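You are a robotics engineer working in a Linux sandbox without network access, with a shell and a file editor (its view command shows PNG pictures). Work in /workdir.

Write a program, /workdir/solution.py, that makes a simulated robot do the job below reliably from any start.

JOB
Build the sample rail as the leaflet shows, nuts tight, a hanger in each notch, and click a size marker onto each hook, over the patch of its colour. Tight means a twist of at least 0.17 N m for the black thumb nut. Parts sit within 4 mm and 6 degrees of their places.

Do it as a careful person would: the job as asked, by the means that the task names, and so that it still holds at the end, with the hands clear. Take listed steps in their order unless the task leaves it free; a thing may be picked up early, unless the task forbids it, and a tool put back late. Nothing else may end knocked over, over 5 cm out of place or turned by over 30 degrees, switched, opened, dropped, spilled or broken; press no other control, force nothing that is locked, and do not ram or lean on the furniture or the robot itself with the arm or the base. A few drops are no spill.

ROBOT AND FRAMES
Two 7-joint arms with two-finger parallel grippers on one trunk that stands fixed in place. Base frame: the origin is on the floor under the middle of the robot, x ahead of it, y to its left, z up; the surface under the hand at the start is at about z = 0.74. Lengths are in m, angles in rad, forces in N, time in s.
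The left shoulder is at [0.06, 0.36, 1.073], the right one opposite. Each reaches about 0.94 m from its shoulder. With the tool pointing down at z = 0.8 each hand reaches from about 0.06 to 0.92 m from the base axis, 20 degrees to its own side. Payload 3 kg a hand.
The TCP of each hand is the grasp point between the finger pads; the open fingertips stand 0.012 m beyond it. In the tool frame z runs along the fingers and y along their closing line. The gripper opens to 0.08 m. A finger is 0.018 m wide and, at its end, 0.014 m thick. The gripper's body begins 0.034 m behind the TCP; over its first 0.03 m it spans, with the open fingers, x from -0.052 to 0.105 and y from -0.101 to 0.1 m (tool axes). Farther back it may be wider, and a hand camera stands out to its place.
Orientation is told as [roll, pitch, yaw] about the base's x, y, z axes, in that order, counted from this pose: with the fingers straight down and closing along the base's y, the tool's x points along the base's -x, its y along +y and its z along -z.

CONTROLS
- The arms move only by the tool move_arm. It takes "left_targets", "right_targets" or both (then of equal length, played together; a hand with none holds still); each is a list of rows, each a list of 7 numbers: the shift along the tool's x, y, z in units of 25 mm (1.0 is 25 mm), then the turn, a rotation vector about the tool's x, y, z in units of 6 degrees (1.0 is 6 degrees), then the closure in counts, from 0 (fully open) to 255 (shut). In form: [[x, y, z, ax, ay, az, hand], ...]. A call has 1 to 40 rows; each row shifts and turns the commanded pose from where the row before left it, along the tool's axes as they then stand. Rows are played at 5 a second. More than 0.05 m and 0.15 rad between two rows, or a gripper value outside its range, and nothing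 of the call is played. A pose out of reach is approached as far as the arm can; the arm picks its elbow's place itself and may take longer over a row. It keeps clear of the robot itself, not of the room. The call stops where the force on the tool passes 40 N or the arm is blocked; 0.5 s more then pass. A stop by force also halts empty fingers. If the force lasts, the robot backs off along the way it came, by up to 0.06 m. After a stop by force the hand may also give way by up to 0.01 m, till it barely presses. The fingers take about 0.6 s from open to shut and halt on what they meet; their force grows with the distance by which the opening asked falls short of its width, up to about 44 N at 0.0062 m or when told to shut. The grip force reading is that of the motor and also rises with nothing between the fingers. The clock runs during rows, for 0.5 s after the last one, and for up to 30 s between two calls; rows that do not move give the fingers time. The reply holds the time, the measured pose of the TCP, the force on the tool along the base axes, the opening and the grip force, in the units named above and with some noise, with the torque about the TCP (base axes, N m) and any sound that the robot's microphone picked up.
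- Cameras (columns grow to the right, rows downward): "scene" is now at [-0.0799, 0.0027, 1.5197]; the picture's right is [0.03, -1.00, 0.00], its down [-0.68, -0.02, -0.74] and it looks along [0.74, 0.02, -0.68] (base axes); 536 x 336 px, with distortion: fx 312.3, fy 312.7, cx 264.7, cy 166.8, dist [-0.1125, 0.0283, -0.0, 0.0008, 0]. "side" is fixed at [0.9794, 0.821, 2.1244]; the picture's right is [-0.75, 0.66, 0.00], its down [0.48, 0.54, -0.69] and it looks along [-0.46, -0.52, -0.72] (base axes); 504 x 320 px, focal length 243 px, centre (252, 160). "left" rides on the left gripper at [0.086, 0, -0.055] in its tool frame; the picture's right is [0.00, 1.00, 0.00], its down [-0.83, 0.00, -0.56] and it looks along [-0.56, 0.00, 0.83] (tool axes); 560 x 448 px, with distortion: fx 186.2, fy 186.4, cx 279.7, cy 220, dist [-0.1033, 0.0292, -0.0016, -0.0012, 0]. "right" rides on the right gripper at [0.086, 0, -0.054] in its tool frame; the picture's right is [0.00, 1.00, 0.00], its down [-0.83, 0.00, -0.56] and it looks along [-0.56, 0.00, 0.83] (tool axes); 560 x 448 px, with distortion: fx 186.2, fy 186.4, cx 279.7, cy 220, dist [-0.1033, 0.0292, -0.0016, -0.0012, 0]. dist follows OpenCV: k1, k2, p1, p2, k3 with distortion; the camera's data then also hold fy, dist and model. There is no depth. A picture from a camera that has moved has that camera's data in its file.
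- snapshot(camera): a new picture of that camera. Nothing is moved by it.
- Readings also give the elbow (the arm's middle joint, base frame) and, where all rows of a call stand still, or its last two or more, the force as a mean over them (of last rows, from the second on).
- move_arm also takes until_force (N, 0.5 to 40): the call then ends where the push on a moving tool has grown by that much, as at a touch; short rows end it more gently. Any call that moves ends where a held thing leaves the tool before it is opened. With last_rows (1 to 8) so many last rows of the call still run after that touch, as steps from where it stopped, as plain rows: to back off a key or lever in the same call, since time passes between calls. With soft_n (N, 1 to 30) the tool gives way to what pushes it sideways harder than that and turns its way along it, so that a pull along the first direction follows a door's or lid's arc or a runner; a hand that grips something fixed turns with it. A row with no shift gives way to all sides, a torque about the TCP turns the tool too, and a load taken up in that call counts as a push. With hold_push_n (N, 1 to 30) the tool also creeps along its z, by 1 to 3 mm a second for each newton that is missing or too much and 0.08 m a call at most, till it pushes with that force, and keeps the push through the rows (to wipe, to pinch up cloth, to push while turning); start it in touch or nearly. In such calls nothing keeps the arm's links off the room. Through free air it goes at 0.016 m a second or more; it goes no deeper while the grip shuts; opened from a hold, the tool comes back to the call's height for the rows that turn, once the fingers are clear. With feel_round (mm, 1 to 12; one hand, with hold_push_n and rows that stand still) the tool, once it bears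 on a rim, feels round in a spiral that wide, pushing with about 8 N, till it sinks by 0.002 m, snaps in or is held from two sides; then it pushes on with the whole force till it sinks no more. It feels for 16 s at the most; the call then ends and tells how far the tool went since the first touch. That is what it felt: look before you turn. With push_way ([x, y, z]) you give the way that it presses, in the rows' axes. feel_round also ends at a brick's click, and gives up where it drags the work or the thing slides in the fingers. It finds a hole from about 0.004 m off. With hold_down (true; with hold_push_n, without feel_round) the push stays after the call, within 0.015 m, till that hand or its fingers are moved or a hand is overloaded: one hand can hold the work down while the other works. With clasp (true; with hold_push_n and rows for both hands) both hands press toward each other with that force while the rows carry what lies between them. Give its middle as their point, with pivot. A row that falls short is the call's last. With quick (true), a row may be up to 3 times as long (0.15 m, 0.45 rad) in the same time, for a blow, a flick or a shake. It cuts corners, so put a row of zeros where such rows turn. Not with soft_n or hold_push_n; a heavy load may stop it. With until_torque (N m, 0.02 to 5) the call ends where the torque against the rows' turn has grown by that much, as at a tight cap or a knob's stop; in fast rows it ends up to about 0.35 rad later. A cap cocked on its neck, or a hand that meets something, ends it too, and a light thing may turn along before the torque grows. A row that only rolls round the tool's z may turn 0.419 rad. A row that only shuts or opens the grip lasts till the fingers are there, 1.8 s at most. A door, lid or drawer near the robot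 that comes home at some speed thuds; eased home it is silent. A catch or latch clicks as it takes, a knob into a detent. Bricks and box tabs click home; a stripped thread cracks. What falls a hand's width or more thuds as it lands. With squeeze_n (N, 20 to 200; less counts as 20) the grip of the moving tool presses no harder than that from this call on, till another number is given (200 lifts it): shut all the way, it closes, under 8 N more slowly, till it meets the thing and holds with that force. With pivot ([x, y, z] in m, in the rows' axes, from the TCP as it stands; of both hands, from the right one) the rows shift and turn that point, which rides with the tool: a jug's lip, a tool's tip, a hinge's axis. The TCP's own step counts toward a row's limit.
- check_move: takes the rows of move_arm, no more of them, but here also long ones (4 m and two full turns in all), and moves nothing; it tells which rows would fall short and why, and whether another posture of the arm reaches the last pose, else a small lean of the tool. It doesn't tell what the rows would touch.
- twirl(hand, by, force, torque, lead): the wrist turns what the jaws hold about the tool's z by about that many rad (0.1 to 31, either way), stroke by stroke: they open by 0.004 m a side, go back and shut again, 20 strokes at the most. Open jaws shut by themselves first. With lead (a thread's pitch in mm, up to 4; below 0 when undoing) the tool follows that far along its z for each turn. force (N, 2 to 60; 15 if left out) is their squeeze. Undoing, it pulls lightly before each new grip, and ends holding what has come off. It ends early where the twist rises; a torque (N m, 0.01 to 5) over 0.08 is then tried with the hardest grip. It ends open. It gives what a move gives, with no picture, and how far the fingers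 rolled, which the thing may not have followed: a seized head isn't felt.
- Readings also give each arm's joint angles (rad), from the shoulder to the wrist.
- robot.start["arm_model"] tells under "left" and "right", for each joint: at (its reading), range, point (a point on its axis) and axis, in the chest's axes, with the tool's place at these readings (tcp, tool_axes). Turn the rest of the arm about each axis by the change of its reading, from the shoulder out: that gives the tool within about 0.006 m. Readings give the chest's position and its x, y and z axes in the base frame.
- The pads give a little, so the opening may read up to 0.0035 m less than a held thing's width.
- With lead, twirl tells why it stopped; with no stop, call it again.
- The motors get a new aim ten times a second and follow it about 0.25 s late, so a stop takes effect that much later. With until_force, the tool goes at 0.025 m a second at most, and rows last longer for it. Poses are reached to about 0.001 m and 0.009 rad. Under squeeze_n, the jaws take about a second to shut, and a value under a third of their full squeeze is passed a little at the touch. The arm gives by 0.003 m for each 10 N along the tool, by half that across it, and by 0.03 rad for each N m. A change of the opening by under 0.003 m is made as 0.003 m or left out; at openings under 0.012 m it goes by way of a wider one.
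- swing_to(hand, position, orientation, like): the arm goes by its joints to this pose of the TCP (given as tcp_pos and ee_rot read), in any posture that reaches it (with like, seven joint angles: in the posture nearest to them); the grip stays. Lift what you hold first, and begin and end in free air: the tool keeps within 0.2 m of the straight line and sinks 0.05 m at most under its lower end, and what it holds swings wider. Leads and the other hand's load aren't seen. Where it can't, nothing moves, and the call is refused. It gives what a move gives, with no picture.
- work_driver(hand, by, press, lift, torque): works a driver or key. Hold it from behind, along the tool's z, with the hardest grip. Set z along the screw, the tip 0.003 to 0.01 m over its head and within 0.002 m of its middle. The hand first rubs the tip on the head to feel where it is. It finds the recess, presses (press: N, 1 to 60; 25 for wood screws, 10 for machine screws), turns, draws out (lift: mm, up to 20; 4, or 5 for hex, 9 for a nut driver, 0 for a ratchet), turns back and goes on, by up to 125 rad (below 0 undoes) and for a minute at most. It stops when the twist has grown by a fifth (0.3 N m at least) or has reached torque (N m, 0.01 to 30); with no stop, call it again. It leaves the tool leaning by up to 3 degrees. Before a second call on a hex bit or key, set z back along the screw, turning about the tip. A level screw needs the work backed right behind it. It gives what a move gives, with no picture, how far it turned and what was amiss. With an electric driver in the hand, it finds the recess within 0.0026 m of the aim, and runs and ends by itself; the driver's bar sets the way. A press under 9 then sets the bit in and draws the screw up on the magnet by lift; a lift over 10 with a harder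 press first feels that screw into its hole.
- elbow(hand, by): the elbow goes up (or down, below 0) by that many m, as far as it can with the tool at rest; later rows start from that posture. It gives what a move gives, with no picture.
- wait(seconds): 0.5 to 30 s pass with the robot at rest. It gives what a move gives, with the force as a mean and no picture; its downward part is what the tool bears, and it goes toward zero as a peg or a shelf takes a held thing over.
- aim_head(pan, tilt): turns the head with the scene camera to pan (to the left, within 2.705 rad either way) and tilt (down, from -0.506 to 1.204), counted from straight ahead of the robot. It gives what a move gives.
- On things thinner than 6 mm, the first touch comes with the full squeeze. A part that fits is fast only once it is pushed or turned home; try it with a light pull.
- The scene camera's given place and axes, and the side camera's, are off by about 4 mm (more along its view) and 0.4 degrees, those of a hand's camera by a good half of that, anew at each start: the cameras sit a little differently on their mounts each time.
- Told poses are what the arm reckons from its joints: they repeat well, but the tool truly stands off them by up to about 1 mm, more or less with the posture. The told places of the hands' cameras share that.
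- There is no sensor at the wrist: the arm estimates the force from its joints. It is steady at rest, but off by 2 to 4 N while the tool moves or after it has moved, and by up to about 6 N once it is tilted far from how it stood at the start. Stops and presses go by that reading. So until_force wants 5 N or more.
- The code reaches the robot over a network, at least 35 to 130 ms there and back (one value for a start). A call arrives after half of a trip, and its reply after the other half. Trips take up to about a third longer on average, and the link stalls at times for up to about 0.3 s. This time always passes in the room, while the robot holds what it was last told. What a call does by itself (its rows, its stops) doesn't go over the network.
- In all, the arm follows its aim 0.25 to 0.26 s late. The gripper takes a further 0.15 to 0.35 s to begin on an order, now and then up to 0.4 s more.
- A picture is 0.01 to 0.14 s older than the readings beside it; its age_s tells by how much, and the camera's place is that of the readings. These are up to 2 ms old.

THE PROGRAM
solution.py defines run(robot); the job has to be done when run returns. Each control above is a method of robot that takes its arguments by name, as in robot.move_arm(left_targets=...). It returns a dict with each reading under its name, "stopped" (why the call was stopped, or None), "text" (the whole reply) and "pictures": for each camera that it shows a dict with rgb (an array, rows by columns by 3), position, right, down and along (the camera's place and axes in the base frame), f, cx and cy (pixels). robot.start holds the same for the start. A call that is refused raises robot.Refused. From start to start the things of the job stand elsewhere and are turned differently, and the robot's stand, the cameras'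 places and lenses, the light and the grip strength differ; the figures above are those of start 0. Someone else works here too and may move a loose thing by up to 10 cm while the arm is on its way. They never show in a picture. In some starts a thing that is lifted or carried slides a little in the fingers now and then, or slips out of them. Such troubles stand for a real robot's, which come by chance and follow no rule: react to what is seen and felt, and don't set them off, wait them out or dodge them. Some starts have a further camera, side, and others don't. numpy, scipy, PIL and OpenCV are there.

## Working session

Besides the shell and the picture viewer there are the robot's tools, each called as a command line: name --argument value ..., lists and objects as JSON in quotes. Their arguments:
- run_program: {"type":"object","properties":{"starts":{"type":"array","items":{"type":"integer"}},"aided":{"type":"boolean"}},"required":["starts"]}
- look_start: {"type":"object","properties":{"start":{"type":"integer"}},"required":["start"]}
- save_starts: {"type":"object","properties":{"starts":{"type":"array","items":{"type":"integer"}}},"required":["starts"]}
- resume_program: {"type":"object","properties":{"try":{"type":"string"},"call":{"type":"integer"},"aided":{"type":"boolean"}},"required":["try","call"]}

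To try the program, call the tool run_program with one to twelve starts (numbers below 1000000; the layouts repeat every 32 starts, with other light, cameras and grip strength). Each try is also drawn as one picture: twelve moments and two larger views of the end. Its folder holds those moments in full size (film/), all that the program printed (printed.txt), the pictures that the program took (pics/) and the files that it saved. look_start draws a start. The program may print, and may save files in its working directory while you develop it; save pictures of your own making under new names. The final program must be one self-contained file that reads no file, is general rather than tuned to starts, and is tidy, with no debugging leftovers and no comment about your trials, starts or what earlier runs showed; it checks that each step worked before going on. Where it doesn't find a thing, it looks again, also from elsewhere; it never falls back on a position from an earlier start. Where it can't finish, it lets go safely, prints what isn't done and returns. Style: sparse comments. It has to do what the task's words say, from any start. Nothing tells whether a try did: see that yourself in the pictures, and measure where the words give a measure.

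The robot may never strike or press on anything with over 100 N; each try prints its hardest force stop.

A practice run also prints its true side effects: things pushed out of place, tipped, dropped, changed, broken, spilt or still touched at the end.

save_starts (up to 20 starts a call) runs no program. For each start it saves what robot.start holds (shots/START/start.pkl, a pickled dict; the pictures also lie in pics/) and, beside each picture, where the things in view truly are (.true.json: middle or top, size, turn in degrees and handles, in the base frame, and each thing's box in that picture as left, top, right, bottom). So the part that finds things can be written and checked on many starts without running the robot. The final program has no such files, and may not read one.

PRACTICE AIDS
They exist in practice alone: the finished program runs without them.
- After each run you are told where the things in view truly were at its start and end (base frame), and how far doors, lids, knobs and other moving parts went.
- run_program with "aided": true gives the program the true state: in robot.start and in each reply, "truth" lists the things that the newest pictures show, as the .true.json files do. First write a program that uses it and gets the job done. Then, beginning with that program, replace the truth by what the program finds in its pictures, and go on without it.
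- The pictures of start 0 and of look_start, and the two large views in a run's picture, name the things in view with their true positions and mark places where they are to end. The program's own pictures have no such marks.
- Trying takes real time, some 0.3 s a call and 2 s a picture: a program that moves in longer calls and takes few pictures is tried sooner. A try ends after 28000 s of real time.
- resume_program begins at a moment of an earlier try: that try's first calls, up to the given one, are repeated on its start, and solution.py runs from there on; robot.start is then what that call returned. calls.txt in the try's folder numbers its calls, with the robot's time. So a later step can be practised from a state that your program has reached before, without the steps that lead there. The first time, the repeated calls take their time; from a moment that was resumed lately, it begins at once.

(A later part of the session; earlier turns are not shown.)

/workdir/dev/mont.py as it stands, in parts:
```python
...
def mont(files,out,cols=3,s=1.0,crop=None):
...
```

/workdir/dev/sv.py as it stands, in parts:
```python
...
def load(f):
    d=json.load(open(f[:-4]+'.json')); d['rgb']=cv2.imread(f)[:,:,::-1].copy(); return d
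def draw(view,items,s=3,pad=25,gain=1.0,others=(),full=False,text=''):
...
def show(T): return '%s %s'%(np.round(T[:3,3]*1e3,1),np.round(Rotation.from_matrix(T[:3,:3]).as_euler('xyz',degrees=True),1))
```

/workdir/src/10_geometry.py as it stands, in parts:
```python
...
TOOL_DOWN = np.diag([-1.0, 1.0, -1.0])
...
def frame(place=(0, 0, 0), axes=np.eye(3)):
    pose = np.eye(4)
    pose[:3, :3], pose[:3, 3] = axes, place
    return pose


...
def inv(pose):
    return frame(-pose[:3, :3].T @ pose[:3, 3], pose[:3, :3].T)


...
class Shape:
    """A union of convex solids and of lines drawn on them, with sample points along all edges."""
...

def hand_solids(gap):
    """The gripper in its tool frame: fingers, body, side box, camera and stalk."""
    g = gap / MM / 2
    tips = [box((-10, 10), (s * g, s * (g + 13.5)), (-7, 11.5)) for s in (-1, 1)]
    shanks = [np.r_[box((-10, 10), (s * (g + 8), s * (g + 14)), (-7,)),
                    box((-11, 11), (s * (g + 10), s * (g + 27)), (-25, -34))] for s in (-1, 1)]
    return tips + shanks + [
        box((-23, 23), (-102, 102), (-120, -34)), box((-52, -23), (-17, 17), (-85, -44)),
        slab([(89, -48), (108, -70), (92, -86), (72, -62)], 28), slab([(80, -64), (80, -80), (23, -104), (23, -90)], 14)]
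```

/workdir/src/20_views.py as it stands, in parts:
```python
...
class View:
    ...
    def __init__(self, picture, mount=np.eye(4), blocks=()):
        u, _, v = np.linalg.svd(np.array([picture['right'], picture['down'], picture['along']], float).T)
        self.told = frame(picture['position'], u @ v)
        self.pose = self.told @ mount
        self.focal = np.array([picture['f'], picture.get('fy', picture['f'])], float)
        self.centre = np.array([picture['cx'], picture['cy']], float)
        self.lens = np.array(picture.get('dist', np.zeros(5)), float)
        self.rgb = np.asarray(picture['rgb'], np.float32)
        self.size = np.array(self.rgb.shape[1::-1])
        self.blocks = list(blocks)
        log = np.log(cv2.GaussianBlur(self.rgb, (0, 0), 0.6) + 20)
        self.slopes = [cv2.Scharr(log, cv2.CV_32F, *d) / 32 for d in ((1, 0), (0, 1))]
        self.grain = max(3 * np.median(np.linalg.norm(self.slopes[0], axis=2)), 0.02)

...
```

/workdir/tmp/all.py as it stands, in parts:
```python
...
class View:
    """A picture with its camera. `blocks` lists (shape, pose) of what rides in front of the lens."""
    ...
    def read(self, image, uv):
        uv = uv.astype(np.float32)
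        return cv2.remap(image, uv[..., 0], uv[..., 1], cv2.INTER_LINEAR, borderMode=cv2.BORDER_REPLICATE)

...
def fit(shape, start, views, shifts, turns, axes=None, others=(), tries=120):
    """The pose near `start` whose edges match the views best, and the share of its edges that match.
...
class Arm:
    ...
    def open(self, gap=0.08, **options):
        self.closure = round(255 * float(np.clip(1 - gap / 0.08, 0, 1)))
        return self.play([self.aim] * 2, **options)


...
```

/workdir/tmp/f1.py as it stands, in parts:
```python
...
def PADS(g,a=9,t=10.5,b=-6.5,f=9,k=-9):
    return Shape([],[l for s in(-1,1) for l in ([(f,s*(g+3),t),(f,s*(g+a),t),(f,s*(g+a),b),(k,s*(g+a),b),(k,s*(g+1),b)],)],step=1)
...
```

```bash
cd /workdir && cat src/30_arms.py dev/build.py dev/helpers.py dev/sv.py dev/mont.py
```

```text
# ---------------------------------------------------------------- arms

class Chain:
    """An arm's joints, for telling which tool poses it reaches and where its links then lie."""

    def __init__(self, model, chest):
        self.zero = np.array(model['at'])
        self.low, self.high = np.array(model['range']).T
        self.points = apply(chest, model['point'])
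        self.axes = unit(model['axis']) @ chest[:3, :3].T
        self.tool = chest @ frame(model['tcp'], np.array(model['tool_axes']).T)
        self.shoulder = self.points[0]

    def forward(self, angles):
        """Tool poses, joint points and joint axes for rows of joint angles."""
        poses = np.tile(np.eye(4), (len(angles), 1, 1))
        points, axes = np.zeros((2, len(angles), 7, 3))
        for k, (point, axis) in enumerate(zip(self.points, self.axes)):
            points[:, k], axes[:, k] = poses[:, :3, :3] @ point + poses[:, :3, 3], poses[:, :3, :3] @ axis
            joint = np.tile(np.eye(4), (len(angles), 1, 1))
            joint[:, :3, :3] = Rotation.from_rotvec(np.outer(angles[:, k] - self.zero[k], axis)).as_matrix()
            joint[:, :3, 3] = point - joint[:, :3, :3] @ point
            poses = poses @ joint
        return poses @ self.tool, points, axes

    def solve(self, goals):
        """For each goal, the least room (rad) left to a joint's stop or to a stretched elbow, and the joint points."""
        goals = np.reshape(goals, (-1, 4, 4))
        angles = np.tile(np.r_[0, 0.5, 0, 1.5, 0, 1.1, 0], (len(goals), 1))
        angles[:, 0] = np.arctan2(*(goals[:, 1::-1, 3] - self.shoulder[1::-1]).T) * self.axes[0, 2]
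        for k in range(24):
            poses, points, axes = self.forward(angles)
            twist = Rotation.from_matrix(goals[:, :3, :3] @ poses[:, :3, :3].transpose(0, 2, 1)).as_rotvec()
            if k == 0:
                angles[:, 6] += (twist * axes[:, 6]).sum(1)
                continue
            miss = np.c_[goals[:, :3, 3] - poses[:, :3, 3], 0.3 * twist]
            rates = np.concatenate([np.cross(axes, poses[:, None, :3, 3] - points), 0.3 * axes], 2)
            drift = -0.3 * (k < 16) * angles * [0, 0, 1, 0, 0.2, 0, 0]
            rest = miss - (drift[:, None] @ rates)[:, 0]
            pull = np.linalg.solve(rates.transpose(0, 2, 1) @ rates + 2e-4 * np.eye(6), rest[:, :, None])
            change = drift + (rates @ pull)[:, :, 0]
            angles += change / np.maximum(np.abs(change).max(1, keepdims=True) / 0.4, 1)
            angles[:, 3] = np.maximum(angles[:, 3], STRETCHED)
        middle = (self.low + self.high) / 2
        angles = middle + wrap(angles - middle)
        room = np.minimum(angles - self.low, self.high - angles).min(1)
        room = np.minimum(room, angles[:, 3] - STRETCHED) - 50 * np.linalg.norm(miss, axis=1)
        return room, points


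STRETCHED = 0.5


class Arm:
    """One arm with its gripper and camera. `aim` is the pose that it was last told."""

    def __init__(self, body, side):
        self.body, self.side = body, side
        start = body.robot.start
        self.chain = Chain(start['arm_model'][side], frame(start['chest position'], np.array(start['chest axes']).T))
        self.aim, self.closure, self.mount = self.pose, 0, np.eye(4)

    def reading(self, name):
        return np.array(self.body.readings[f'{self.side}_{name}'], float)

    @property
    def pose(self):
        return frame(self.reading('tcp_pos'), Rotation.from_euler('xyz', self.reading('ee_rot')).as_matrix() @ TOOL_DOWN)

    @property
    def gap(self):
        return float(self.reading('finger_gap'))

    def lean_and_spin(self, pose):
        """A pose's tilt from upright and its turn about the tool, counted within the wrist's travel."""
        lean = aligning(-Z, pose[:3, 2])
        middle = heading(pose[:3, 3] - self.chain.shoulder) - np.sign(self.chain.shoulder[1]) * 45 * DEG
        return rotvec(lean), middle + wrap(heading(lean.T @ -pose[:3, 0]) - middle)

    def way(self, start, goal, step, swing):
        (lean, spin), (end_lean, end_spin) = self.lean_and_spin(start), self.lean_and_spin(goal)
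        angle = np.linalg.norm(end_lean - lean) + abs(end_spin - spin)
        count = max(1, int(np.ceil(max(distance(start, goal) / step, angle / swing))))
        return [frame(start[:3, 3] + t * (goal[:3, 3] - start[:3, 3]),
                      rot(lean + t * (end_lean - lean)) @ rot(Z * (spin + t * (end_spin - spin))) @ TOOL_DOWN)
                for t in np.arange(1, count + 1) / count]

    def play(self, poses, **options):
        """Sends the tool through these poses, one a row. Returns why it was stopped, if it was."""
        steps = [inv(a) @ b for a, b in zip([self.aim, *poses], poses)]
        rows = [[*map(float, s[:3, 3] / 0.025), *map(float, rotvec(s) / (6 * DEG)), self.closure] for s in steps]
        self.aim = poses[-1]
        for k in range(0, len(rows), 40):
            reply = self.body.call('move_arm', **{f'{self.side}_targets': rows[k:k + 40]}, **options)
            if reply['stopped'] or 'out of reach' in reply['text']:
                self.aim = self.pose
                return reply['stopped'] or 'out of reach'
        return None

    def move(self, *goals, step=48 * MM, swing=0.145, rest=0, **options):
        poses = []
        for start, goal in zip([self.aim, *goals], goals):
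            poses += poses[-1:] + self.way(start, goal, step, swing)
        return self.play(poses + poses[-1:] * rest, **options)

    def settle(self, goal, within=0.4 * MM):
        """Takes out what is left between the tool and a goal in free air."""
        for _ in range(3):
            self.aim = self.pose
            if distance(self.aim, goal) < within and np.linalg.norm(rotvec(inv(self.aim) @ goal)) < 0.008:
                return
            self.move(goal, step=10 * MM)
        self.aim = self.pose

    def open(self, gap=0.08, **options):
        self.closure = round(255 * float(np.clip(1 - gap / 0.08, 0, 1)))
        return self.play([self.aim] * 2, **options)


class Body:
    """The robot with its latest readings."""

    def __init__(self, robot):
        self.robot, self.readings = robot, dict(robot.start)
        self.arms = self.left, self.right = Arm(self, 'left'), Arm(self, 'right')

    def call(self, name, **arguments):
        reply = getattr(self.robot, name)(**arguments)
        self.readings.update(reply)
        return reply
"""build.py [test.py]: solution.py from src/*.py (+ dev helpers and a test); without a test the #dev lines are stripped"""
import sys,glob
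src=''.join(open(f).read() for f in sorted(glob.glob('/workdir/src/*.py')))
if len(sys.argv)>1: src+='\n\n'+open('/workdir/dev/helpers.py').read()+''.join('\n\n'+open(f).read() for f in sys.argv[1:])
else: src=''.join(l for l in src.splitlines(True) if not l.rstrip().endswith('#dev'))
compile(src,'solution.py','exec'); open('/workdir/solution.py','w').write(src); print(len(src.splitlines()),'lines')
def fmt(T): return '%s %s'%(np.round(T[:3,3]*1e3,1),np.round(Rotation.from_matrix(T[:3,:3]).as_euler('xyz',degrees=True),1))
def tell(a,tag=''):
    r=a.body.readings; h=a.side; known=('time','left_','right_','chest','head','left joints','right joints','taken')
    print(tag,r['time'],r[h+'_tcp_pos'],'e',np.round((a.pose-a.aim)[:3,3]*1e3,1),np.round(rotvec(a.pose@inv(a.aim))*1e3).astype(int),'F',r[h+'_ft_force'],r[h+'_wrist_torque'],'g',r[h+'_finger_gap'],r[h+'_gripper_force'],[l for l in r['text'].split('\n') if not l.startswith(known)])
def truths(b,name): return [t for t in b.readings.get('truth',[]) if name in t['name']]
def tr(b,name):
    for t in truths(b,name): print('   T',t['name'],t['centre'],t['yaw'],t['tilt'])
def snap(b,c): return b.call('snapshot',camera=c)['pictures'][c]
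"""dev helpers on top of the src modules"""
import glob,json,pickle,sys,re,time
sys.path.insert(0,'/workdir/dev'); sys.path.insert(0,'/workdir/tmp')
from mont import mont
exec(compile(''.join(open(f).read() for f in sorted(glob.glob('/workdir/src/*.py'))),'/workdir/tmp/all.py','exec'))
open('/workdir/tmp/all.py','w').write(''.join(open(f).read() for f in sorted(glob.glob('/workdir/src/*.py'))))
np.set_printoptions(precision=4,suppress=True,linewidth=160)
def load(f):
    d=json.load(open(f[:-4]+'.json')); d['rgb']=cv2.imread(f)[:,:,::-1].copy(); return d
def draw(view,items,s=3,pad=25,gain=1.0,others=(),full=False,text=''):
    im=cv2.resize(np.clip(view.rgb[:,:,::-1]*gain,0,255).astype(np.uint8),None,fx=s,fy=s,interpolation=cv2.INTER_CUBIC); U=[]
    for k,(sh,T) in enumerate(items):
        p,n,w=outline(sh,T,view,others); uv=(view.pixels(apply(T,p))+0.5)*s-0.5; U.append(uv)
        for q in uv: cv2.circle(im,(int(round(q[0]*4)),int(round(q[1]*4))),3,[(255,0,255),(0,255,0),(255,255,0)][k%3],-1,cv2.LINE_AA,2)
    if not full and sum(map(len,U)):
        U=np.concatenate(U); a=np.maximum(U.min(0)-pad*s,0).astype(int); b=(U.max(0)+pad*s).astype(int); im=im[a[1]:b[1],a[0]:b[0]].copy()
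    cv2.putText(im,text,(2,12),0,0.45,(0,255,255),1)
    return im
def fitbox(im,w,h):
    s=min(w/im.shape[1],h/im.shape[0]); return cv2.resize(im,None,fx=s,fy=s,interpolation=cv2.INTER_AREA if s<1 else cv2.INTER_CUBIC)
def show(T): return '%s %s'%(np.round(T[:3,3]*1e3,1),np.round(Rotation.from_matrix(T[:3,:3]).as_euler('xyz',degrees=True),1))
import sys,cv2,numpy as np,glob
def mont(files,out,cols=3,s=1.0,crop=None):
    ims=[]
    for f in files:
        im=cv2.imread(f) if isinstance(f,str) else f
        if crop: im=im[crop[1]:crop[3],crop[0]:crop[2]]
        im=cv2.resize(im,None,fx=s,fy=s,interpolation=cv2.INTER_CUBIC if s>=1 else cv2.INTER_AREA)
        if isinstance(f,str): cv2.putText(im,f.split('/')[-1][:-4],(3,14),0,0.5,(0,255,255),1)
        ims.append(im)
    H=max(i.shape[0] for i in ims);W=max(i.shape[1] for i in ims)
    o=np.zeros((H*((len(ims)+cols-1)//cols),W*cols,3),np.uint8)
    for k,i in enumerate(ims): o[k//cols*H:k//cols*H+i.shape[0],k%cols*W:k%cols*W+i.shape[1]]=i
    cv2.imwrite(out,o)
if __name__=='__main__':
    import argparse
    a=argparse.ArgumentParser(); a.add_argument('f',nargs='+'); a.add_argument('-o',default='/workdir/tmp/a.png'); a.add_argument('-c',type=int,default=3); a.add_argument('-s',type=float,default=1); a.add_argument('-r',default=None)
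    a=a.parse_args(); mont(a.f,a.o,a.c,a.s,[int(x) for x in a.r.split(',')] if a.r else None)
```

```bash
cd /workdir && cat tests/t3.py tests/t5.py tests/t7.py tests/t1.py; cat tmp/f1.py; cat tmp/tr.py
```

```text
def canon(b):
    t=truths(b,'foot')[0]; return flat(*t['centre'][:2],0.74,(wrap(t['yaw']+90,180)-90)*DEG)
def posts(b,F):
    a=b.right
    P=sorted(truths(b,'post'),key=lambda t:-t['centre'][1])
    b.left.move(tool_pose((0.45,0.45,1.05)))
    for t,e in zip(P,(-1,1)):
        L=flat(*t['centre'],(t['yaw']+90)*DEG)@turn(Y,np.pi/2)@shift(z=-0.093)
        g=shift(0,0,0.146)@turn(Y,-np.pi/2)@turn(Y,10*DEG)@frame(axes=TOOL_DOWN)
        G=shift(z=0.005)@L@g; g=inv(L)@G
        a.open(0.03); a.move(shift(z=0.06)@G); a.settle(shift(z=0.06)@G); a.move(G,step=0.02); a.settle(G); a.open(0); tell(a,'shut')
        a.move(shift(z=0.22)@G)
        S=F@shift(e*SOCKET_X,0,SOCKET_TOP)@turn(Z,np.pi)
        a.move(shift(z=0.05)@S@g); a.move(shift(z=0.006)@S@g); a.settle(shift(z=0.006)@S@g); tell(a,'near')
        a.move(shift(z=-0.045)@a.aim,step=0.005,until_force=8); tell(a,'down')
        a.open(0.04); a.move(a.aim@shift(z=-0.06)); a.move(shift(z=0.1)@a.aim); snap(b,'scene'); tr(b,'post')
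def rail(b,F):
    a=b.right; t=truths(b,'notched')[0]
    R=flat(*t['centre'][:2],0.756,t['yaw']*DEG); g=shift(0,0,0.016)@frame(axes=TOOL_DOWN)
    a.open(0.03); a.move(shift(z=0.08)@R@g); a.settle(shift(z=0.08)@R@g); snap(b,'right'); a.move(R@g,step=0.02); a.settle(R@g); a.open(0); tell(a,'rail shut')
    a.move(shift(z=0.22)@R@g); snap(b,'scene'); P=sorted([np.array(t['centre']) for t in truths(b,'post')],key=lambda p:p[1]); print(P)
    S=flat(*((P[0]+P[1])/2)[:2],0.909,heading(P[1]-P[0]))
    a.move(shift(z=0.06)@S@g); a.move(shift(z=0.032)@S@g); a.settle(shift(z=0.032)@S@g); tell(a,'near'); snap(b,'right'); tr(b,'notched'); tr(b,'post')
    a.move(shift(z=-0.036)@a.aim,step=0.005,until_force=8); tell(a,'down'); snap(b,'right'); tr(b,'notched')
    a.open(0.03); a.move(shift(z=0.08)@a.aim); snap(b,'right'); tr(b,'notched'); tr(b,'post'); snap(b,'scene')
def nut(b,F):
    a=b.right; t=sorted(truths(b,'nut'),key=lambda t:t['centre'][1])[0]; P=sorted([np.array(t['centre']) for t in truths(b,'post')],key=lambda p:p[1])
    N=frame(t['centre']); g=shift(z=0.007)@turn(Z,np.pi)@turn(Y,20*DEG)@frame(axes=TOOL_DOWN); g=shift(z=0.008)@turn(Y,-15*DEG)@frame(axes=TOOL_DOWN)
    a.open(0.036); a.move(shift(z=0.2)@N@g); a.move(shift(z=0.05)@N@g); a.settle(shift(z=0.05)@N@g); snap(b,'right'); a.move(N@g,step=0.02); a.settle(N@g); a.open(0); tell(a,'nut shut')
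    a.move(shift(z=0.23)@N@g); snap(b,'right'); tr(b,'nut')
    S=frame((*P[0][:2],0.935+0.006))
    a.move(shift(z=0.03)@S@g); a.move(shift(z=0.004)@S@g); a.settle(shift(z=0.004)@S@g); tell(a,'near'); snap(b,'right'); tr(b,'nut'); tr(b,'post')
    a.move(shift(z=-0.02)@a.aim,step=0.002,until_force=6); tell(a,'down'); snap(b,'right'); tr(b,'nut')
    a.open(0.036); a.move(shift(z=0.04)@a.aim); snap(b,'right'); tr(b,'nut'); tr(b,'post')
def run(robot):
    b=Body(robot); F=canon(b)
    posts(b,F); rail(b,F); nut(b,F)
def run(robot):
    b=Body(robot); a=b.right; a.closure=133
    for k in range(2):
        r=b.call('twirl',hand='right',by=31,force=15,torque=0.25,lead=1.0); tell(a,'twirl'); print({k:v for k,v in r.items() if not k.startswith(('left','right','chest','head','text','truth','pict'))}); snap(b,'right'); tr(b,'nut')
        if float(r['fingers rolled'])<30: break
    a.aim=a.pose; a.move(shift(z=0.06)@a.aim); a.move(tool_pose((0.6,-0.4,1.05)))
    a=b.left; R=flat(0.6502,0.0387,0.921,-4.2*DEG)
    a.move(tool_pose((0.62,0.2,1.08))); a.move(tool_pose((0.635,0.09,0.975),-4*DEG,-40*DEG)); snap(b,'left'); tr(b,'notched'); tr(b,'post')
    a.move(tool_pose((0.70,0.3,1.06))); snap(b,'left')
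    H=sorted(truths(b,'hanger'),key=lambda t:t['centre'][1]); H=[t for t in H if 'small' in t['name']]
    for t,y in zip(H,(-0.1,-0.06)):
        P=flat(*t['centre'][:2],0.864,t['yaw']*DEG); g=shift(z=0.0135)@frame(axes=TOOL_DOWN)
        a.open(0.02); a.move(shift(z=0.2)@P@g); a.move(shift(z=0.03)@P@g); a.settle(shift(z=0.03)@P@g); snap(b,'left'); a.move(P@g,step=0.01); a.settle(P@g); a.open(0); tell(a,'hanger shut')
        a.move(shift(z=0.21)@P@g); snap(b,'left'); tell(a,'lifted')
        S=R@shift(y=y)
        a.move(S@shift(-0.14,0,0.15)@g, S@shift(-0.14,0,0.024)@g); a.settle(S@shift(-0.14,0,0.024)@g); snap(b,'left'); 
        a.move(S@shift(-0.03,0,0.024)@g,step=0.02); a.settle(S@shift(-0.03,0,0.024)@g); snap(b,'left')
        a.move(S@shift(-0.004,0,0.024)@g,S@shift(0,0,0.016)@g,step=0.008); a.settle(S@shift(0,0,0.016)@g); tell(a,'over'); snap(b,'left')
        a.move(S@shift(0,0,0.0)@g,step=0.004,until_force=6); tell(a,'down'); snap(b,'left'); a.open(0.02); a.move(shift(z=0.04)@a.aim); snap(b,'left')
        for q in truths(b,'small'):
            if q['centre'][2]>0.83: print(q)
        a.move(shift(z=0.1)@a.aim)
    a.move(tool_pose((0.5,0.45,1.08)))
    a=b.right; M=frame((0.674,-0.355,0.758)); g=shift(z=0.005)@frame(axes=TOOL_DOWN)
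    a.open(0.03); a.move(shift(z=0.04)@M@g); a.settle(shift(z=0.04)@M@g); snap(b,'right'); a.move(M@g,step=0.02); a.settle(M@g); a.open(0); tell(a,'marker shut')
    a.move(shift(z=0.23)@M@g); snap(b,'right')
    S=R@shift(0,-0.1,0.013+0.010)
    a.move(shift(z=0.04)@S@g); a.move(shift(z=0.004)@S@g); a.settle(shift(z=0.004)@S@g); snap(b,'right'); tell(a,'near'); tr(b,'purple')
    for k in range(7):
        a.move(shift(z=-0.003)@a.aim,step=0.003,rest=2); tell(a,'press')
        if a.reading('ft_force')[2]>24: break
    snap(b,'right'); tr(b,'purple'); a.aim=a.pose; a.open(0.03); a.move(shift(z=0.04)@a.aim); snap(b,'right'); tr(b,'purple')
    for q in truths(b,'small'):
        if q['centre'][2]>0.83: print(q)
import pickle
def run(robot):
    b=Body(robot); T=sorted(truths(b,'post'),key=lambda t:-t['centre'][1]); out=[]
    def shot(a,P,c=None):
        if P is not None: a.move(P)
        p=snap(b,c or a.side); out.append(dict(side=c or a.side,pic=p,pose=a.pose,gap=a.gap,truth=b.readings['truth']))
    b.left.move(tool_pose((0.45,0.5,1.08))); b.right.move(tool_pose((0.45,-0.5,1.08))); shot(b.left,None,'scene')
    T=sorted(truths(b,'post'),key=lambda t:-t['centre'][1])
    shot(b.left,tool_pose((0.68,0.38,1.03))); shot(b.left,tool_pose((0.66,0.12,1.02))); b.left.move(tool_pose((0.45,0.5,1.08)))
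    shot(b.right,tool_pose((0.66,-0.08,1.0))); shot(b.right,tool_pose((0.69,-0.36,1.0)))
    B=flat(*T[0]['centre'][:2],0.74,(T[0]['yaw']+90)*DEG)@shift(0.042,-0.032)
    for x,y,yaw,pitch in((-0.09,0.04,-20,0),(-0.09,-0.1,20,0),(0.04,-0.11,25,-10),(0.04,0.03,-20,-10)):
        shot(b.right,B@tool_pose((x,y,0.12),yaw*DEG,pitch*DEG))
    pickle.dump(dict(shots=out,start={k:v for k,v in robot.start.items()}),open('survey.pkl','wb'))
def walk(b):
    t=truths(b,'foot')[0]; F=flat(*t['centre'][:2],0.74,t['yaw']*DEG)
    b.right.move(tool_pose((0.5,-0.45,1.05)))
    def act(a,e,spin,tilt,moves):
        nonlocal F
        G=shift(e*SOCKET_X,0,0.028)@turn(Z,spin*DEG)@turn(Y,tilt*DEG)@frame(axes=TOOL_DOWN)
        print('room',a.chain.solve(F@G)[0])
        a.open(0.05); a.move(shift(z=0.15)@F@G); tell(a,'above'); a.move(F@G); tell(a,'at'); a.open(0,squeeze_n=200); tell(a,'shut')
        up=shift(z=0.008); a.move(up@F@G,step=0.004); tell(a,'up')
        for kind,v in moves:
            if kind=='d': P=[F@shift(x=v*t) for t in np.linspace(0,1,2+int(abs(v)/0.015))[1:]]
            else: P=[F@shift(x=-e*0.172)@turn(Z,v*DEG*t)@shift(x=e*0.172) for t in np.linspace(0,1,2+int(abs(v)/3))[1:]]
            a.play([up@p@G for p in P]); F=P[-1]; tell(a,kind); snap(b,'scene'); tr(b,'foot'); print('   want',fmt(F))
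        a.move(F@G,step=0.004); a.open(0.05); tell(a,'open'); a.move(shift(z=0.15)@F@G); snap(b,'scene'); tr(b,'foot')
    act(b.left,1,180,0,[('t',15),('d',0.09)])
    act(b.left,-1,180,-30,[('t',-40)])
    b.left.move(tool_pose((0.5,0.45,1.05)))
    act(b.right,-1,-90,0,[('t',-15)])
    b.right.move(tool_pose((0.5,-0.45,1.05)))

def posts(b):
    t=truths(b,'foot')[0]; F=flat(*t['centre'][:2],0.74,t['yaw']*DEG); a=b.right
    P=sorted(truths(b,'post'),key=lambda t:-t['centre'][1])
    b.left.move(tool_pose((0.45,0.45,1.05)))
    for t,e in zip(P,(-1,1)):
        L=flat(*t['centre'],(t['yaw']+90)*DEG)@turn(Y,np.pi/2)@shift(z=-0.093)
        g=shift(0,0,0.14)@turn(Y,-np.pi/2)@turn(Y,10*DEG)@frame(axes=TOOL_DOWN)
        G=shift(z=0.002)@L@g; g=inv(L)@G
        a.open(0.04); a.move(shift(z=0.1)@G); snap(b,'right'); a.move(G); a.settle(G); snap(b,'right'); a.open(0); tell(a,'shut')
        a.move(shift(z=0.22)@G); snap(b,'right'); tell(a,'lifted')
        S=F@shift(e*SOCKET_X,0,SOCKET_TOP)@turn(Z,np.pi)
        print(a.chain.solve(S@g)[0], (S@g)[:3,2])
        a.move(shift(z=0.08)@S@g); tell(a,'over'); a.move(shift(z=0.006)@S@g); a.settle(shift(z=0.006)@S@g); tell(a,'near'); snap(b,'right'); snap(b,'scene'); tr(b,'post')
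        for k in range(8):
            s=a.move(shift(z=-0.005)@a.aim,step=0.0025,rest=2,until_force=15); tell(a,'down')
            if s: break
        snap(b,'scene'); tr(b,'post')
        a.open(0.04); tell(a,'open'); a.move(a.aim@shift(z=-0.06)); snap(b,'right'); tr(b,'post'); a.move(shift(z=0.1)@a.aim)

def run(robot):
    b=Body(robot)
    (walk if truths(b,'foot')[0]['yaw']>0 else posts)(b)
import sys; sys.path.insert(0,'/workdir/dev')
from sv import *
def PADS(g,a=9,t=10.5,b=-6.5,f=9,k=-9):
    return Shape([],[l for s in(-1,1) for l in ([(f,s*(g+3),t),(f,s*(g+a),t),(f,s*(g+a),b),(k,s*(g+a),b),(k,s*(g+1),b)],)],step=1)
out=[];ims=[]
P=PADS(40)
t=time.time()
for i in range(32):
  s=pickle.load(open(f'shots/{i}/start.pkl','rb'))
  for h in('left','right'):
    v=View(s['pictures'][h]); T=frame(s[h+'_tcp_pos'],Rotation.from_euler('xyz',s[h+'_ee_rot']).as_matrix()@TOOL_DOWN)
    F,sc=fit(P,T,[v],2.5,0.3,axes=T); D=inv(T)@F; out.append([*D[:3,3]*1e3,*rotvec(D)/DEG,sc])
    if i<2: ims.append(draw(v,[(P,F)],4,8,1.5))
out=np.array(out); print(time.time()-t); print(out[:2]); print(out.mean(0),out.std(0),out[:,6].min()); print(out[::2].mean(0),out[1::2].mean(0))
x=np.load('tmp/corr0.npy'); s=pickle.load(open(f'shots/0/start.pkl','rb'))
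for h,c in (('left',x[5:11]),('right',x[11:17])):
    v=View(s['pictures'][h],frame(c[:3],rot(c[3:]))); T=frame(s[h+'_tcp_pos'],Rotation.from_euler('xyz',s[h+'_ee_rot']).as_matrix()@TOOL_DOWN)
    F,sc=fit(P,T,[v],2.5,0.3,axes=T); print(h,show(inv(T)@F))
mont(ims,'tmp/a.png',2)
import json,glob,pickle,sys
def truth(i):
    out={}
    for f in glob.glob(f'/workdir/shots/{i}/pics/*.true.json'):
        for t in json.load(open(f))['things']:
            out[(t['name'],tuple(t['centre']))]=t
    return list(out.values())
if __name__=='__main__':
    for i in range(32):
        T=truth(i)
        s=pickle.load(open(f'/workdir/shots/{i}/start.pkl','rb'))
        f=lambda n:[(t['centre'],t['yaw'],t['tilt']) for t in T if n in t['name']]
        print(i,'foot',f('foot'),'rail',f('notched'), 'h',f('hanger')[0], len(f('hanger')), list(s['pictures']))
        print('    post',f('post'),'nut',f('nut'))
        print('    ',[(t['name'][:3],t['centre'],t['yaw'],t['tilt']) for t in T if 'marker' in t['name']])
```

```bash
cd /workdir && cat > tmp/s1.py <<'E'
import sys; sys.path.insert(0,'/workdir/dev')
from sv import *
d=pickle.load(open('runs/014_start3/survey.pkl','rb'))
print(d['start'].keys()); print(d['start']['pictures'].keys())
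for t in d['start']['truth']: print(t)
ims=[s['pic']['rgb'][:,:,::-1].copy() for s in d['shots']]
mont(ims,'tmp/a.png',3,1.0)
E
python tmp/s1.py | cut -c1-260
```

```text
dict_keys(['stopped', 'text', 'time', 'left_tcp_pos', 'left_ee_rot', 'left_ft_force', 'left_wrist_torque', 'left_finger_gap', 'left_gripper_force', 'left_joint angles', 'left_elbow', 'right_tcp_pos', 'right_ee_rot', 'right_ft_force', 'right_wrist_torque', 'rig
dict_keys(['scene', 'right', 'left', 'side'])
{'name': 'rail foot', 'centre': [0.78, 0.029, 0.759], 'size': [0.344, 0.12, 0.039], 'yaw': 147.0, 'tilt': 0, 'foot_top_z': [0.74, 0.779]}
{'name': 'rail post', 'centre': [0.763, -0.25, 0.765], 'size': [0.018, 0.018, 0.186], 'yaw': -90.0, 'tilt': 90, 'foot_top_z': [0.756, 0.774]}
{'name': 'rail post', 'centre': [0.763, -0.298, 0.765], 'size': [0.018, 0.018, 0.186], 'yaw': -90.0, 'tilt': 90, 'foot_top_z': [0.756, 0.774]}
{'name': 'notched rail', 'centre': [0.836, -0.199, 0.765], 'size': [0.318, 0.018, 0.018], 'yaw': 0.0, 'tilt': 0, 'foot_top_z': [0.756, 0.774]}
{'name': 'small hanger', 'centre': [0.745, 0.435, 0.812], 'size': [0.24, 0.007, 0.129], 'yaw': -1.0, 'tilt': 0, 'foot_top_z': [0.748, 0.877]}
{'name': 'small hanger', 'centre': [0.745, 0.399, 0.812], 'size': [0.24, 0.007, 0.129], 'yaw': -1.0, 'tilt': 0, 'foot_top_z': [0.748, 0.877]}
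{'name': 'small hanger', 'centre': [0.744, 0.363, 0.812], 'size': [0.24, 0.007, 0.129], 'yaw': -1.0, 'tilt': 0, 'foot_top_z': [0.748, 0.877]}
{'name': 'small hanger', 'centre': [0.744, 0.327, 0.812], 'size': [0.24, 0.007, 0.129], 'yaw': -1.0, 'tilt': 0, 'foot_top_z': [0.748, 0.877]}
{'name': 'small hanger', 'centre': [0.743, 0.291, 0.812], 'size': [0.24, 0.007, 0.129], 'yaw': -1.0, 'tilt': 0, 'foot_top_z': [0.748, 0.877]}
{'name': 'small hanger', 'centre': [0.743, 0.255, 0.812], 'size': [0.24, 0.007, 0.129], 'yaw': -1.0, 'tilt': 0, 'foot_top_z': [0.748, 0.877]}
{'name': 'black thumb nut', 'centre': [0.933, -0.383, 0.754], 'size': [0.025, 0.025, 0.012], 'yaw': -8.0, 'tilt': 0, 'foot_top_z': [0.748, 0.76]}
{'name': 'black thumb nut', 'centre': [0.777, -0.335, 0.754], 'size': [0.025, 0.025, 0.012], 'yaw': 94.0, 'tilt': 0, 'foot_top_z': [0.748, 0.76]}
{'name': 'yellow size marker', 'centre': [0.797, -0.38, 0.756], 'size': [0.028, 0.016, 0.02], 'yaw': -110.0, 'tilt': 90, 'foot_top_z': [0.748, 0.764]}
{'name': 'orange size marker', 'centre': [0.616, -0.375, 0.75], 'size': [0.028, 0.016, 0.02], 'yaw': -64.0, 'tilt': 180, 'foot_top_z': [0.74, 0.76]}
{'name': 'red size marker', 'centre': [0.886, -0.355, 0.758], 'size': [0.028, 0.016, 0.02], 'yaw': 0.0, 'tilt': 0, 'foot_top_z': [0.748, 0.768]}
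{'name': 'purple size marker', 'centre': [0.724, -0.355, 0.758], 'size': [0.028, 0.016, 0.02], 'yaw': 0.0, 'tilt': 0, 'foot_top_z': [0.748, 0.768]}
```

View /workdir/tmp/a.png

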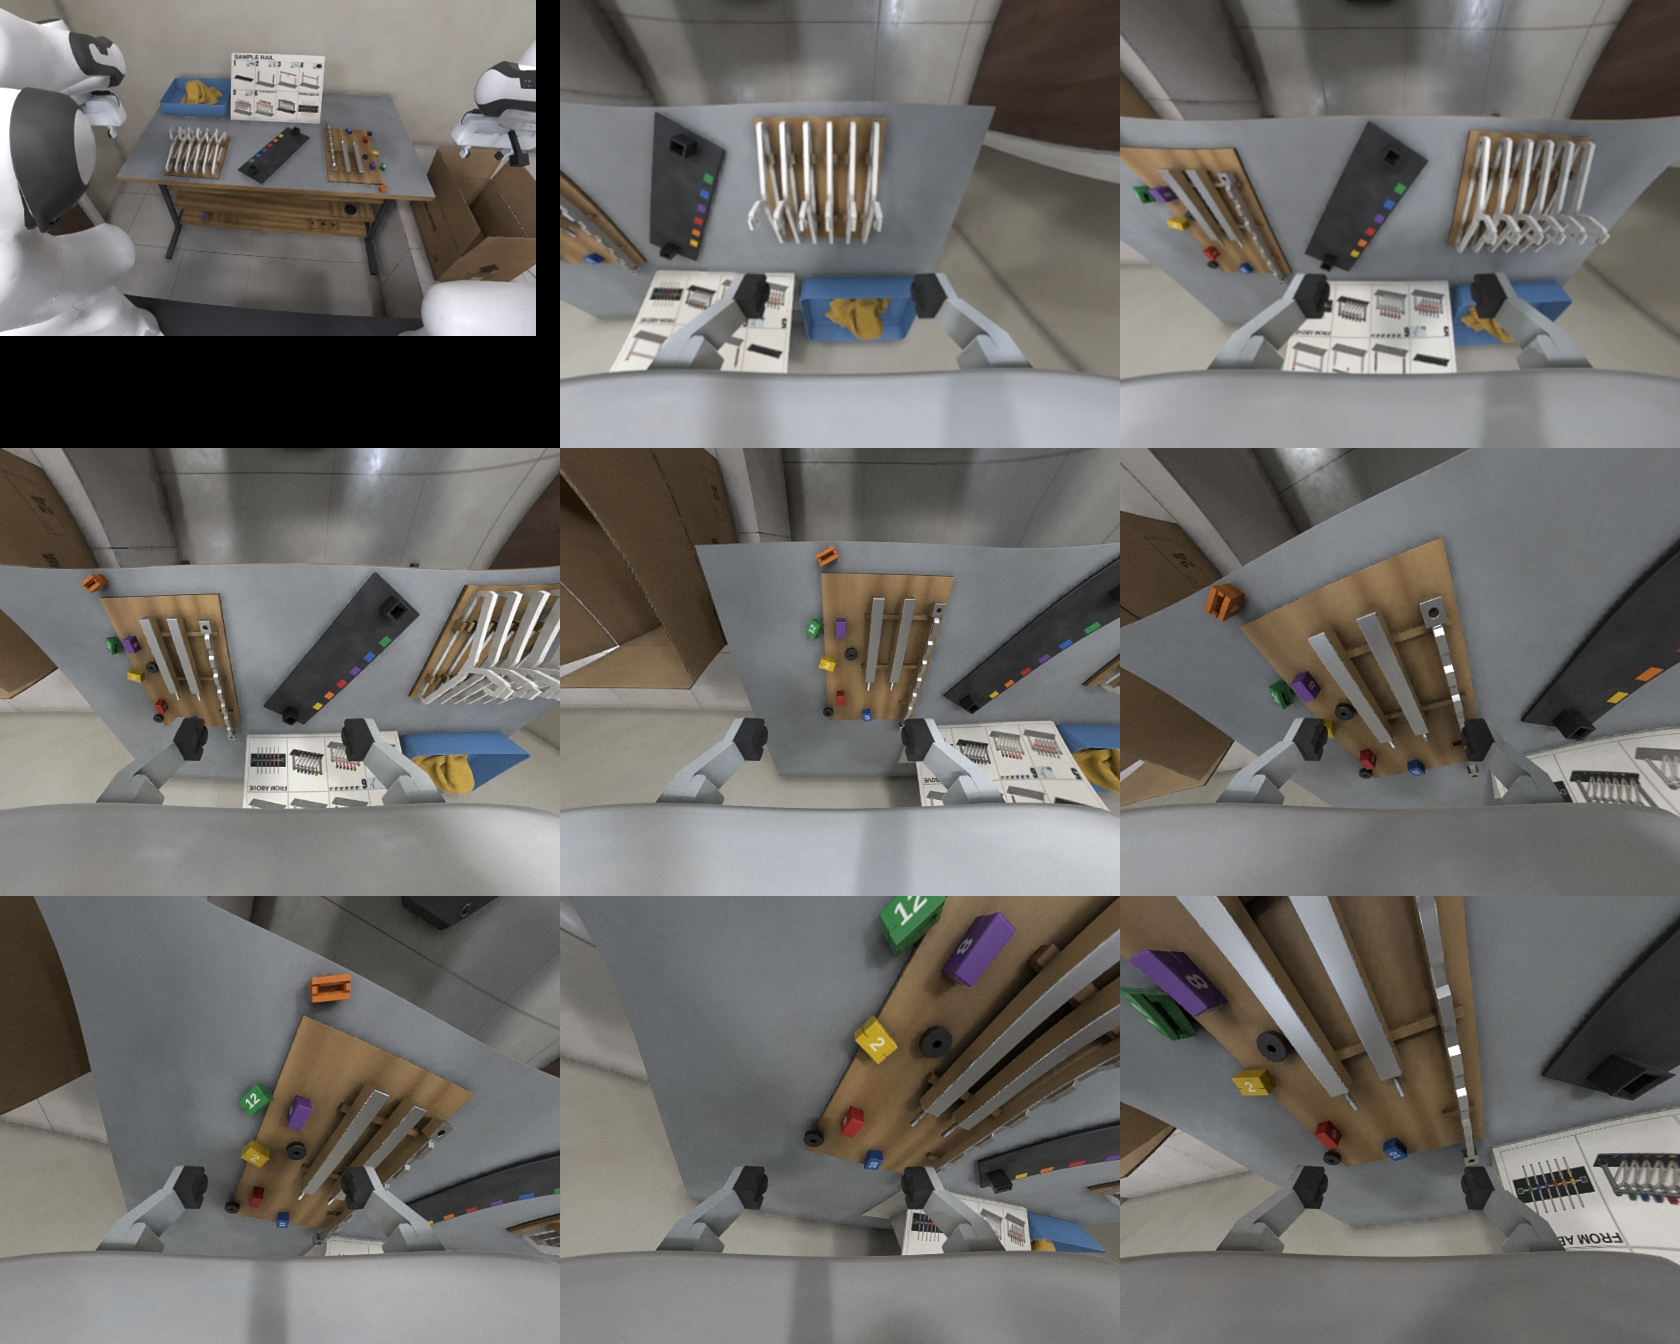

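```bash
cd /workdir && python - <<'E'
import re
p='src/10_geometry.py'; s=open(p).read()
s=s.replace('''def hand_solids(gap):''','''PADS = Shape([], [[(9, s * 43, 7), (9, s * 49, 7), (9, s * 49, -6.5), (-9, s * 49, -6.5), (-9, s * 41, -6.5)]
                  for s in (-1, 1)], step=1)


def hand_solids(gap):''')
open(p,'w').write(s)
E
cat > dev/sd.py <<'E'
"""survey data"""
from sv import *
IDS=[0,3,4,5,7,10,11,20,25,26]
_H={}
def handshape(g):
    k=round(g*500)
    if k not in _H: _H[k]=Shape(hand_solids(k/500),step=5)
    return _H[k]
def survey(i):
    d=pickle.load(open(f'/workdir/runs/014_start{i}/survey.pkl','rb')); sh=d['shots']; mounts={}
    for h in('left','right'):
        D=[]
        for s in sh:
            if s['side']==h:
                v=View(s['pic']); F,sc=fit(PADS,s['pose'],[v],2.5,0,axes=s['pose']); D.append(v.told[:3,:3].T@(s['pose']-F)[:3,3])
        mounts[h]=frame(np.median(D,0)); mounts[h+'D']=np.array(D)
    views=[View(s['pic'],mounts[s['side']],[(handshape(s['gap']),s['pose'])]) if s['side']!='scene' else View(s['pic']) for s in sh]
    T={}
    for s in sh:
        for t in s['truth']: T[(t['name'],tuple(np.round(t['centre'],2)))]=t
    return d,views,list(T.values()),mounts
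E
cat > tmp/s2.py <<'E'
import sys; sys.path.insert(0,'/workdir/dev')
from sd import *
out=[]
for i in range(32):
  s=pickle.load(open(f'shots/{i}/start.pkl','rb'))
  for h in('left','right'):
    v=View(s['pictures'][h]); T=frame(s[h+'_tcp_pos'],Rotation.from_euler('xyz',s[h+'_ee_rot']).as_matrix()@TOOL_DOWN)
    F,sc=fit(PADS,T,[v],2.5,0,axes=T); D=inv(T)@F; out.append([*D[:3,3]*1e3,sc])
out=np.array(out); print(out.mean(0),out.std(0),out[:,3].min())
for i in IDS:
    d,views,T,m=survey(i); print(i,m['left'][:3,3]*1e3,m['right'][:3,3]*1e3,m['rightD'].std(0)*1e3,len(T))
print(sorted(set(t['name'] for t in T)))
for t in T:
    if 'marker' not in t['name'] and 'small' not in t['name']: print(t)
E
python tmp/s2.py
```

```text
[1.0991 0.0313 1.04   0.7871] [1.898  1.4863 2.4268 0.0236] 0.7340173600277022
0 [-1.0963  1.735   1.9081] [ 2.3755  1.3685 -2.4849] [0.3749 0.275  0.1766] 16
3 [-0.9499  1.5088  2.4005] [ 3.5145  0.8834 -2.9331] [0.8406 0.2967 0.2383] 16
4 [-0.8795  3.9557  2.3537] [0.119  1.8765 1.8553] [0.5116 0.2901 0.2007] 16
5 [-1.3803  3.4928  5.1049] [-2.2863  3.3169 -4.7758] [0.3596 0.2041 0.3312] 16
7 [ 0.6153  1.0663 -0.0951] [3.0723 0.7623 1.8548] [0.0633 0.1182 0.042 ] 16
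10 [-1.3279  4.1728 -3.0942] [ 2.3675  3.5417 -5.3904] [1.2042 0.8505 2.0547] 16
11 [ 0.2878  1.7196 -5.1021] [ 1.0643  2.6667 -1.7156] [0.112  0.2744 0.1443] 16
20 [ 0.176   2.6164 -5.4189] [ 0.8372  1.557  -0.321 ] [0.2143 0.162  0.1815] 16
25 [-0.0748  1.1809 -2.8899] [ 2.2597  1.4034 -1.758 ] [0.0876 0.111  0.1099] 16
26 [-0.4169  3.3369 -3.8771] [ 0.0477 -1.4086 -0.3532] [0.1745 0.1123 0.165 ] 16
['black thumb nut', 'notched rail', 'orange size marker', 'purple size marker', 'rail foot', 'rail post', 'red size marker', 'small hanger', 'yellow size marker']
{'name': 'rail foot', 'centre': [0.751, 0.003, 0.759], 'size': [0.344, 0.12, 0.039], 'yaw': -44.0, 'tilt': 0, 'foot_top_z': [0.74, 0.779]}
{'name': 'rail post', 'centre': [0.734, -0.295, 0.765], 'size': [0.018, 0.018, 0.186], 'yaw': -93.0, 'tilt': 90, 'foot_top_z': [0.756, 0.774]}
{'name': 'rail post', 'centre': [0.731, -0.342, 0.765], 'size': [0.018, 0.018, 0.186], 'yaw': -93.0, 'tilt': 90, 'foot_top_z': [0.756, 0.774]}
{'name': 'notched rail', 'centre': [0.778, -0.249, 0.765], 'size': [0.318, 0.018, 0.018], 'yaw': -3.0, 'tilt': 0, 'foot_top_z': [0.756, 0.774]}
{'name': 'black thumb nut', 'centre': [0.885, -0.301, 0.754], 'size': [0.025, 0.025, 0.012], 'yaw': 177.0, 'tilt': 0, 'foot_top_z': [0.748, 0.76]}
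{'name': 'black thumb nut', 'centre': [0.882, -0.355, 0.754], 'size': [0.025, 0.025, 0.012], 'yaw': 177.0, 'tilt': 0, 'foot_top_z': [0.748, 0.76]}
```

```bash
cd /workdir && python - <<'E'
p='src/20_views.py'; s=open(p).read()
s=s.replace('''        log = np.log(cv2.GaussianBlur(self.rgb, (0, 0), 0.6) + 20)
        self.slopes = [cv2.Scharr(log, cv2.CV_32F, *d) / 32 for d in ((1, 0), (0, 1))]
''','''        smooth, level = (cv2.GaussianBlur(self.rgb, (0, 0), blur) for blur in (0.6, 4))
        self.slopes = [cv2.Scharr(smooth, cv2.CV_32F, *d) / (32 * (level + 20)) for d in ((1, 0), (0, 1))]
''')
open(p,'w').write(s)
E
python tmp/s2.py | head -11
cat > tmp/s3.py <<'E'
import sys; sys.path.insert(0,'/workdir/dev')
from sd import *
ims=[]
for i in (3,10,7):
    d,views,T,m=survey(i)
    for k in (3,4,6):
        s=d['shots'][k]; v=View(s['pic']); F,sc=fit(PADS,s['pose'],[v],2.5,0,axes=s['pose']); im=draw(v,[(PADS,F)],5,12,1.6,text=show(inv(s['pose'])@F)); ims.append(np.hstack([im[:,:270],im[:,-270:]]))
mont(ims,'tmp/a.png',3)
E
python tmp/s3.py
```

```text
[1.2618 0.0326 0.9221 0.7661] [1.8876 1.484  2.4193 0.0219] 0.715682290928308
0 [-1.0924  1.7909  2.1343] [ 2.3729  1.4221 -2.2768] [0.3722 0.279  0.1656] 16
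3 [-0.9545  1.5853  2.6106] [ 3.5049  0.9424 -2.7766] [0.8394 0.3066 0.236 ] 16
4 [-0.877   4.0304  2.543 ] [0.1221 1.9684 2.0717] [0.5123 0.291  0.1968] 16
5 [-1.3809  3.5627  5.3127] [-2.2867  3.3889 -4.565 ] [0.3596 0.1964 0.3254] 16
7 [0.6113 1.1556 0.1766] [3.0692 0.7988 1.9791] [0.0616 0.1207 0.0433] 16
10 [-1.3316  4.2247 -2.9265] [ 2.356   3.6371 -5.111 ] [1.1583 0.7943 1.9657] 16
11 [ 0.2827  1.8001 -4.8873] [ 1.0658  2.7546 -1.4653] [0.1116 0.2757 0.1383] 16
20 [ 0.1684  2.6836 -5.2165] [ 0.834   1.6233 -0.1044] [0.2139 0.1638 0.178 ] 16
25 [-0.0786  1.2484 -2.6764] [ 2.2534  1.4815 -1.5699] [0.0866 0.1163 0.1086] 16
26 [-0.4209  3.3986 -3.6959] [ 0.0427 -1.3342 -0.1119] [0.173  0.1117 0.1641] 16
```

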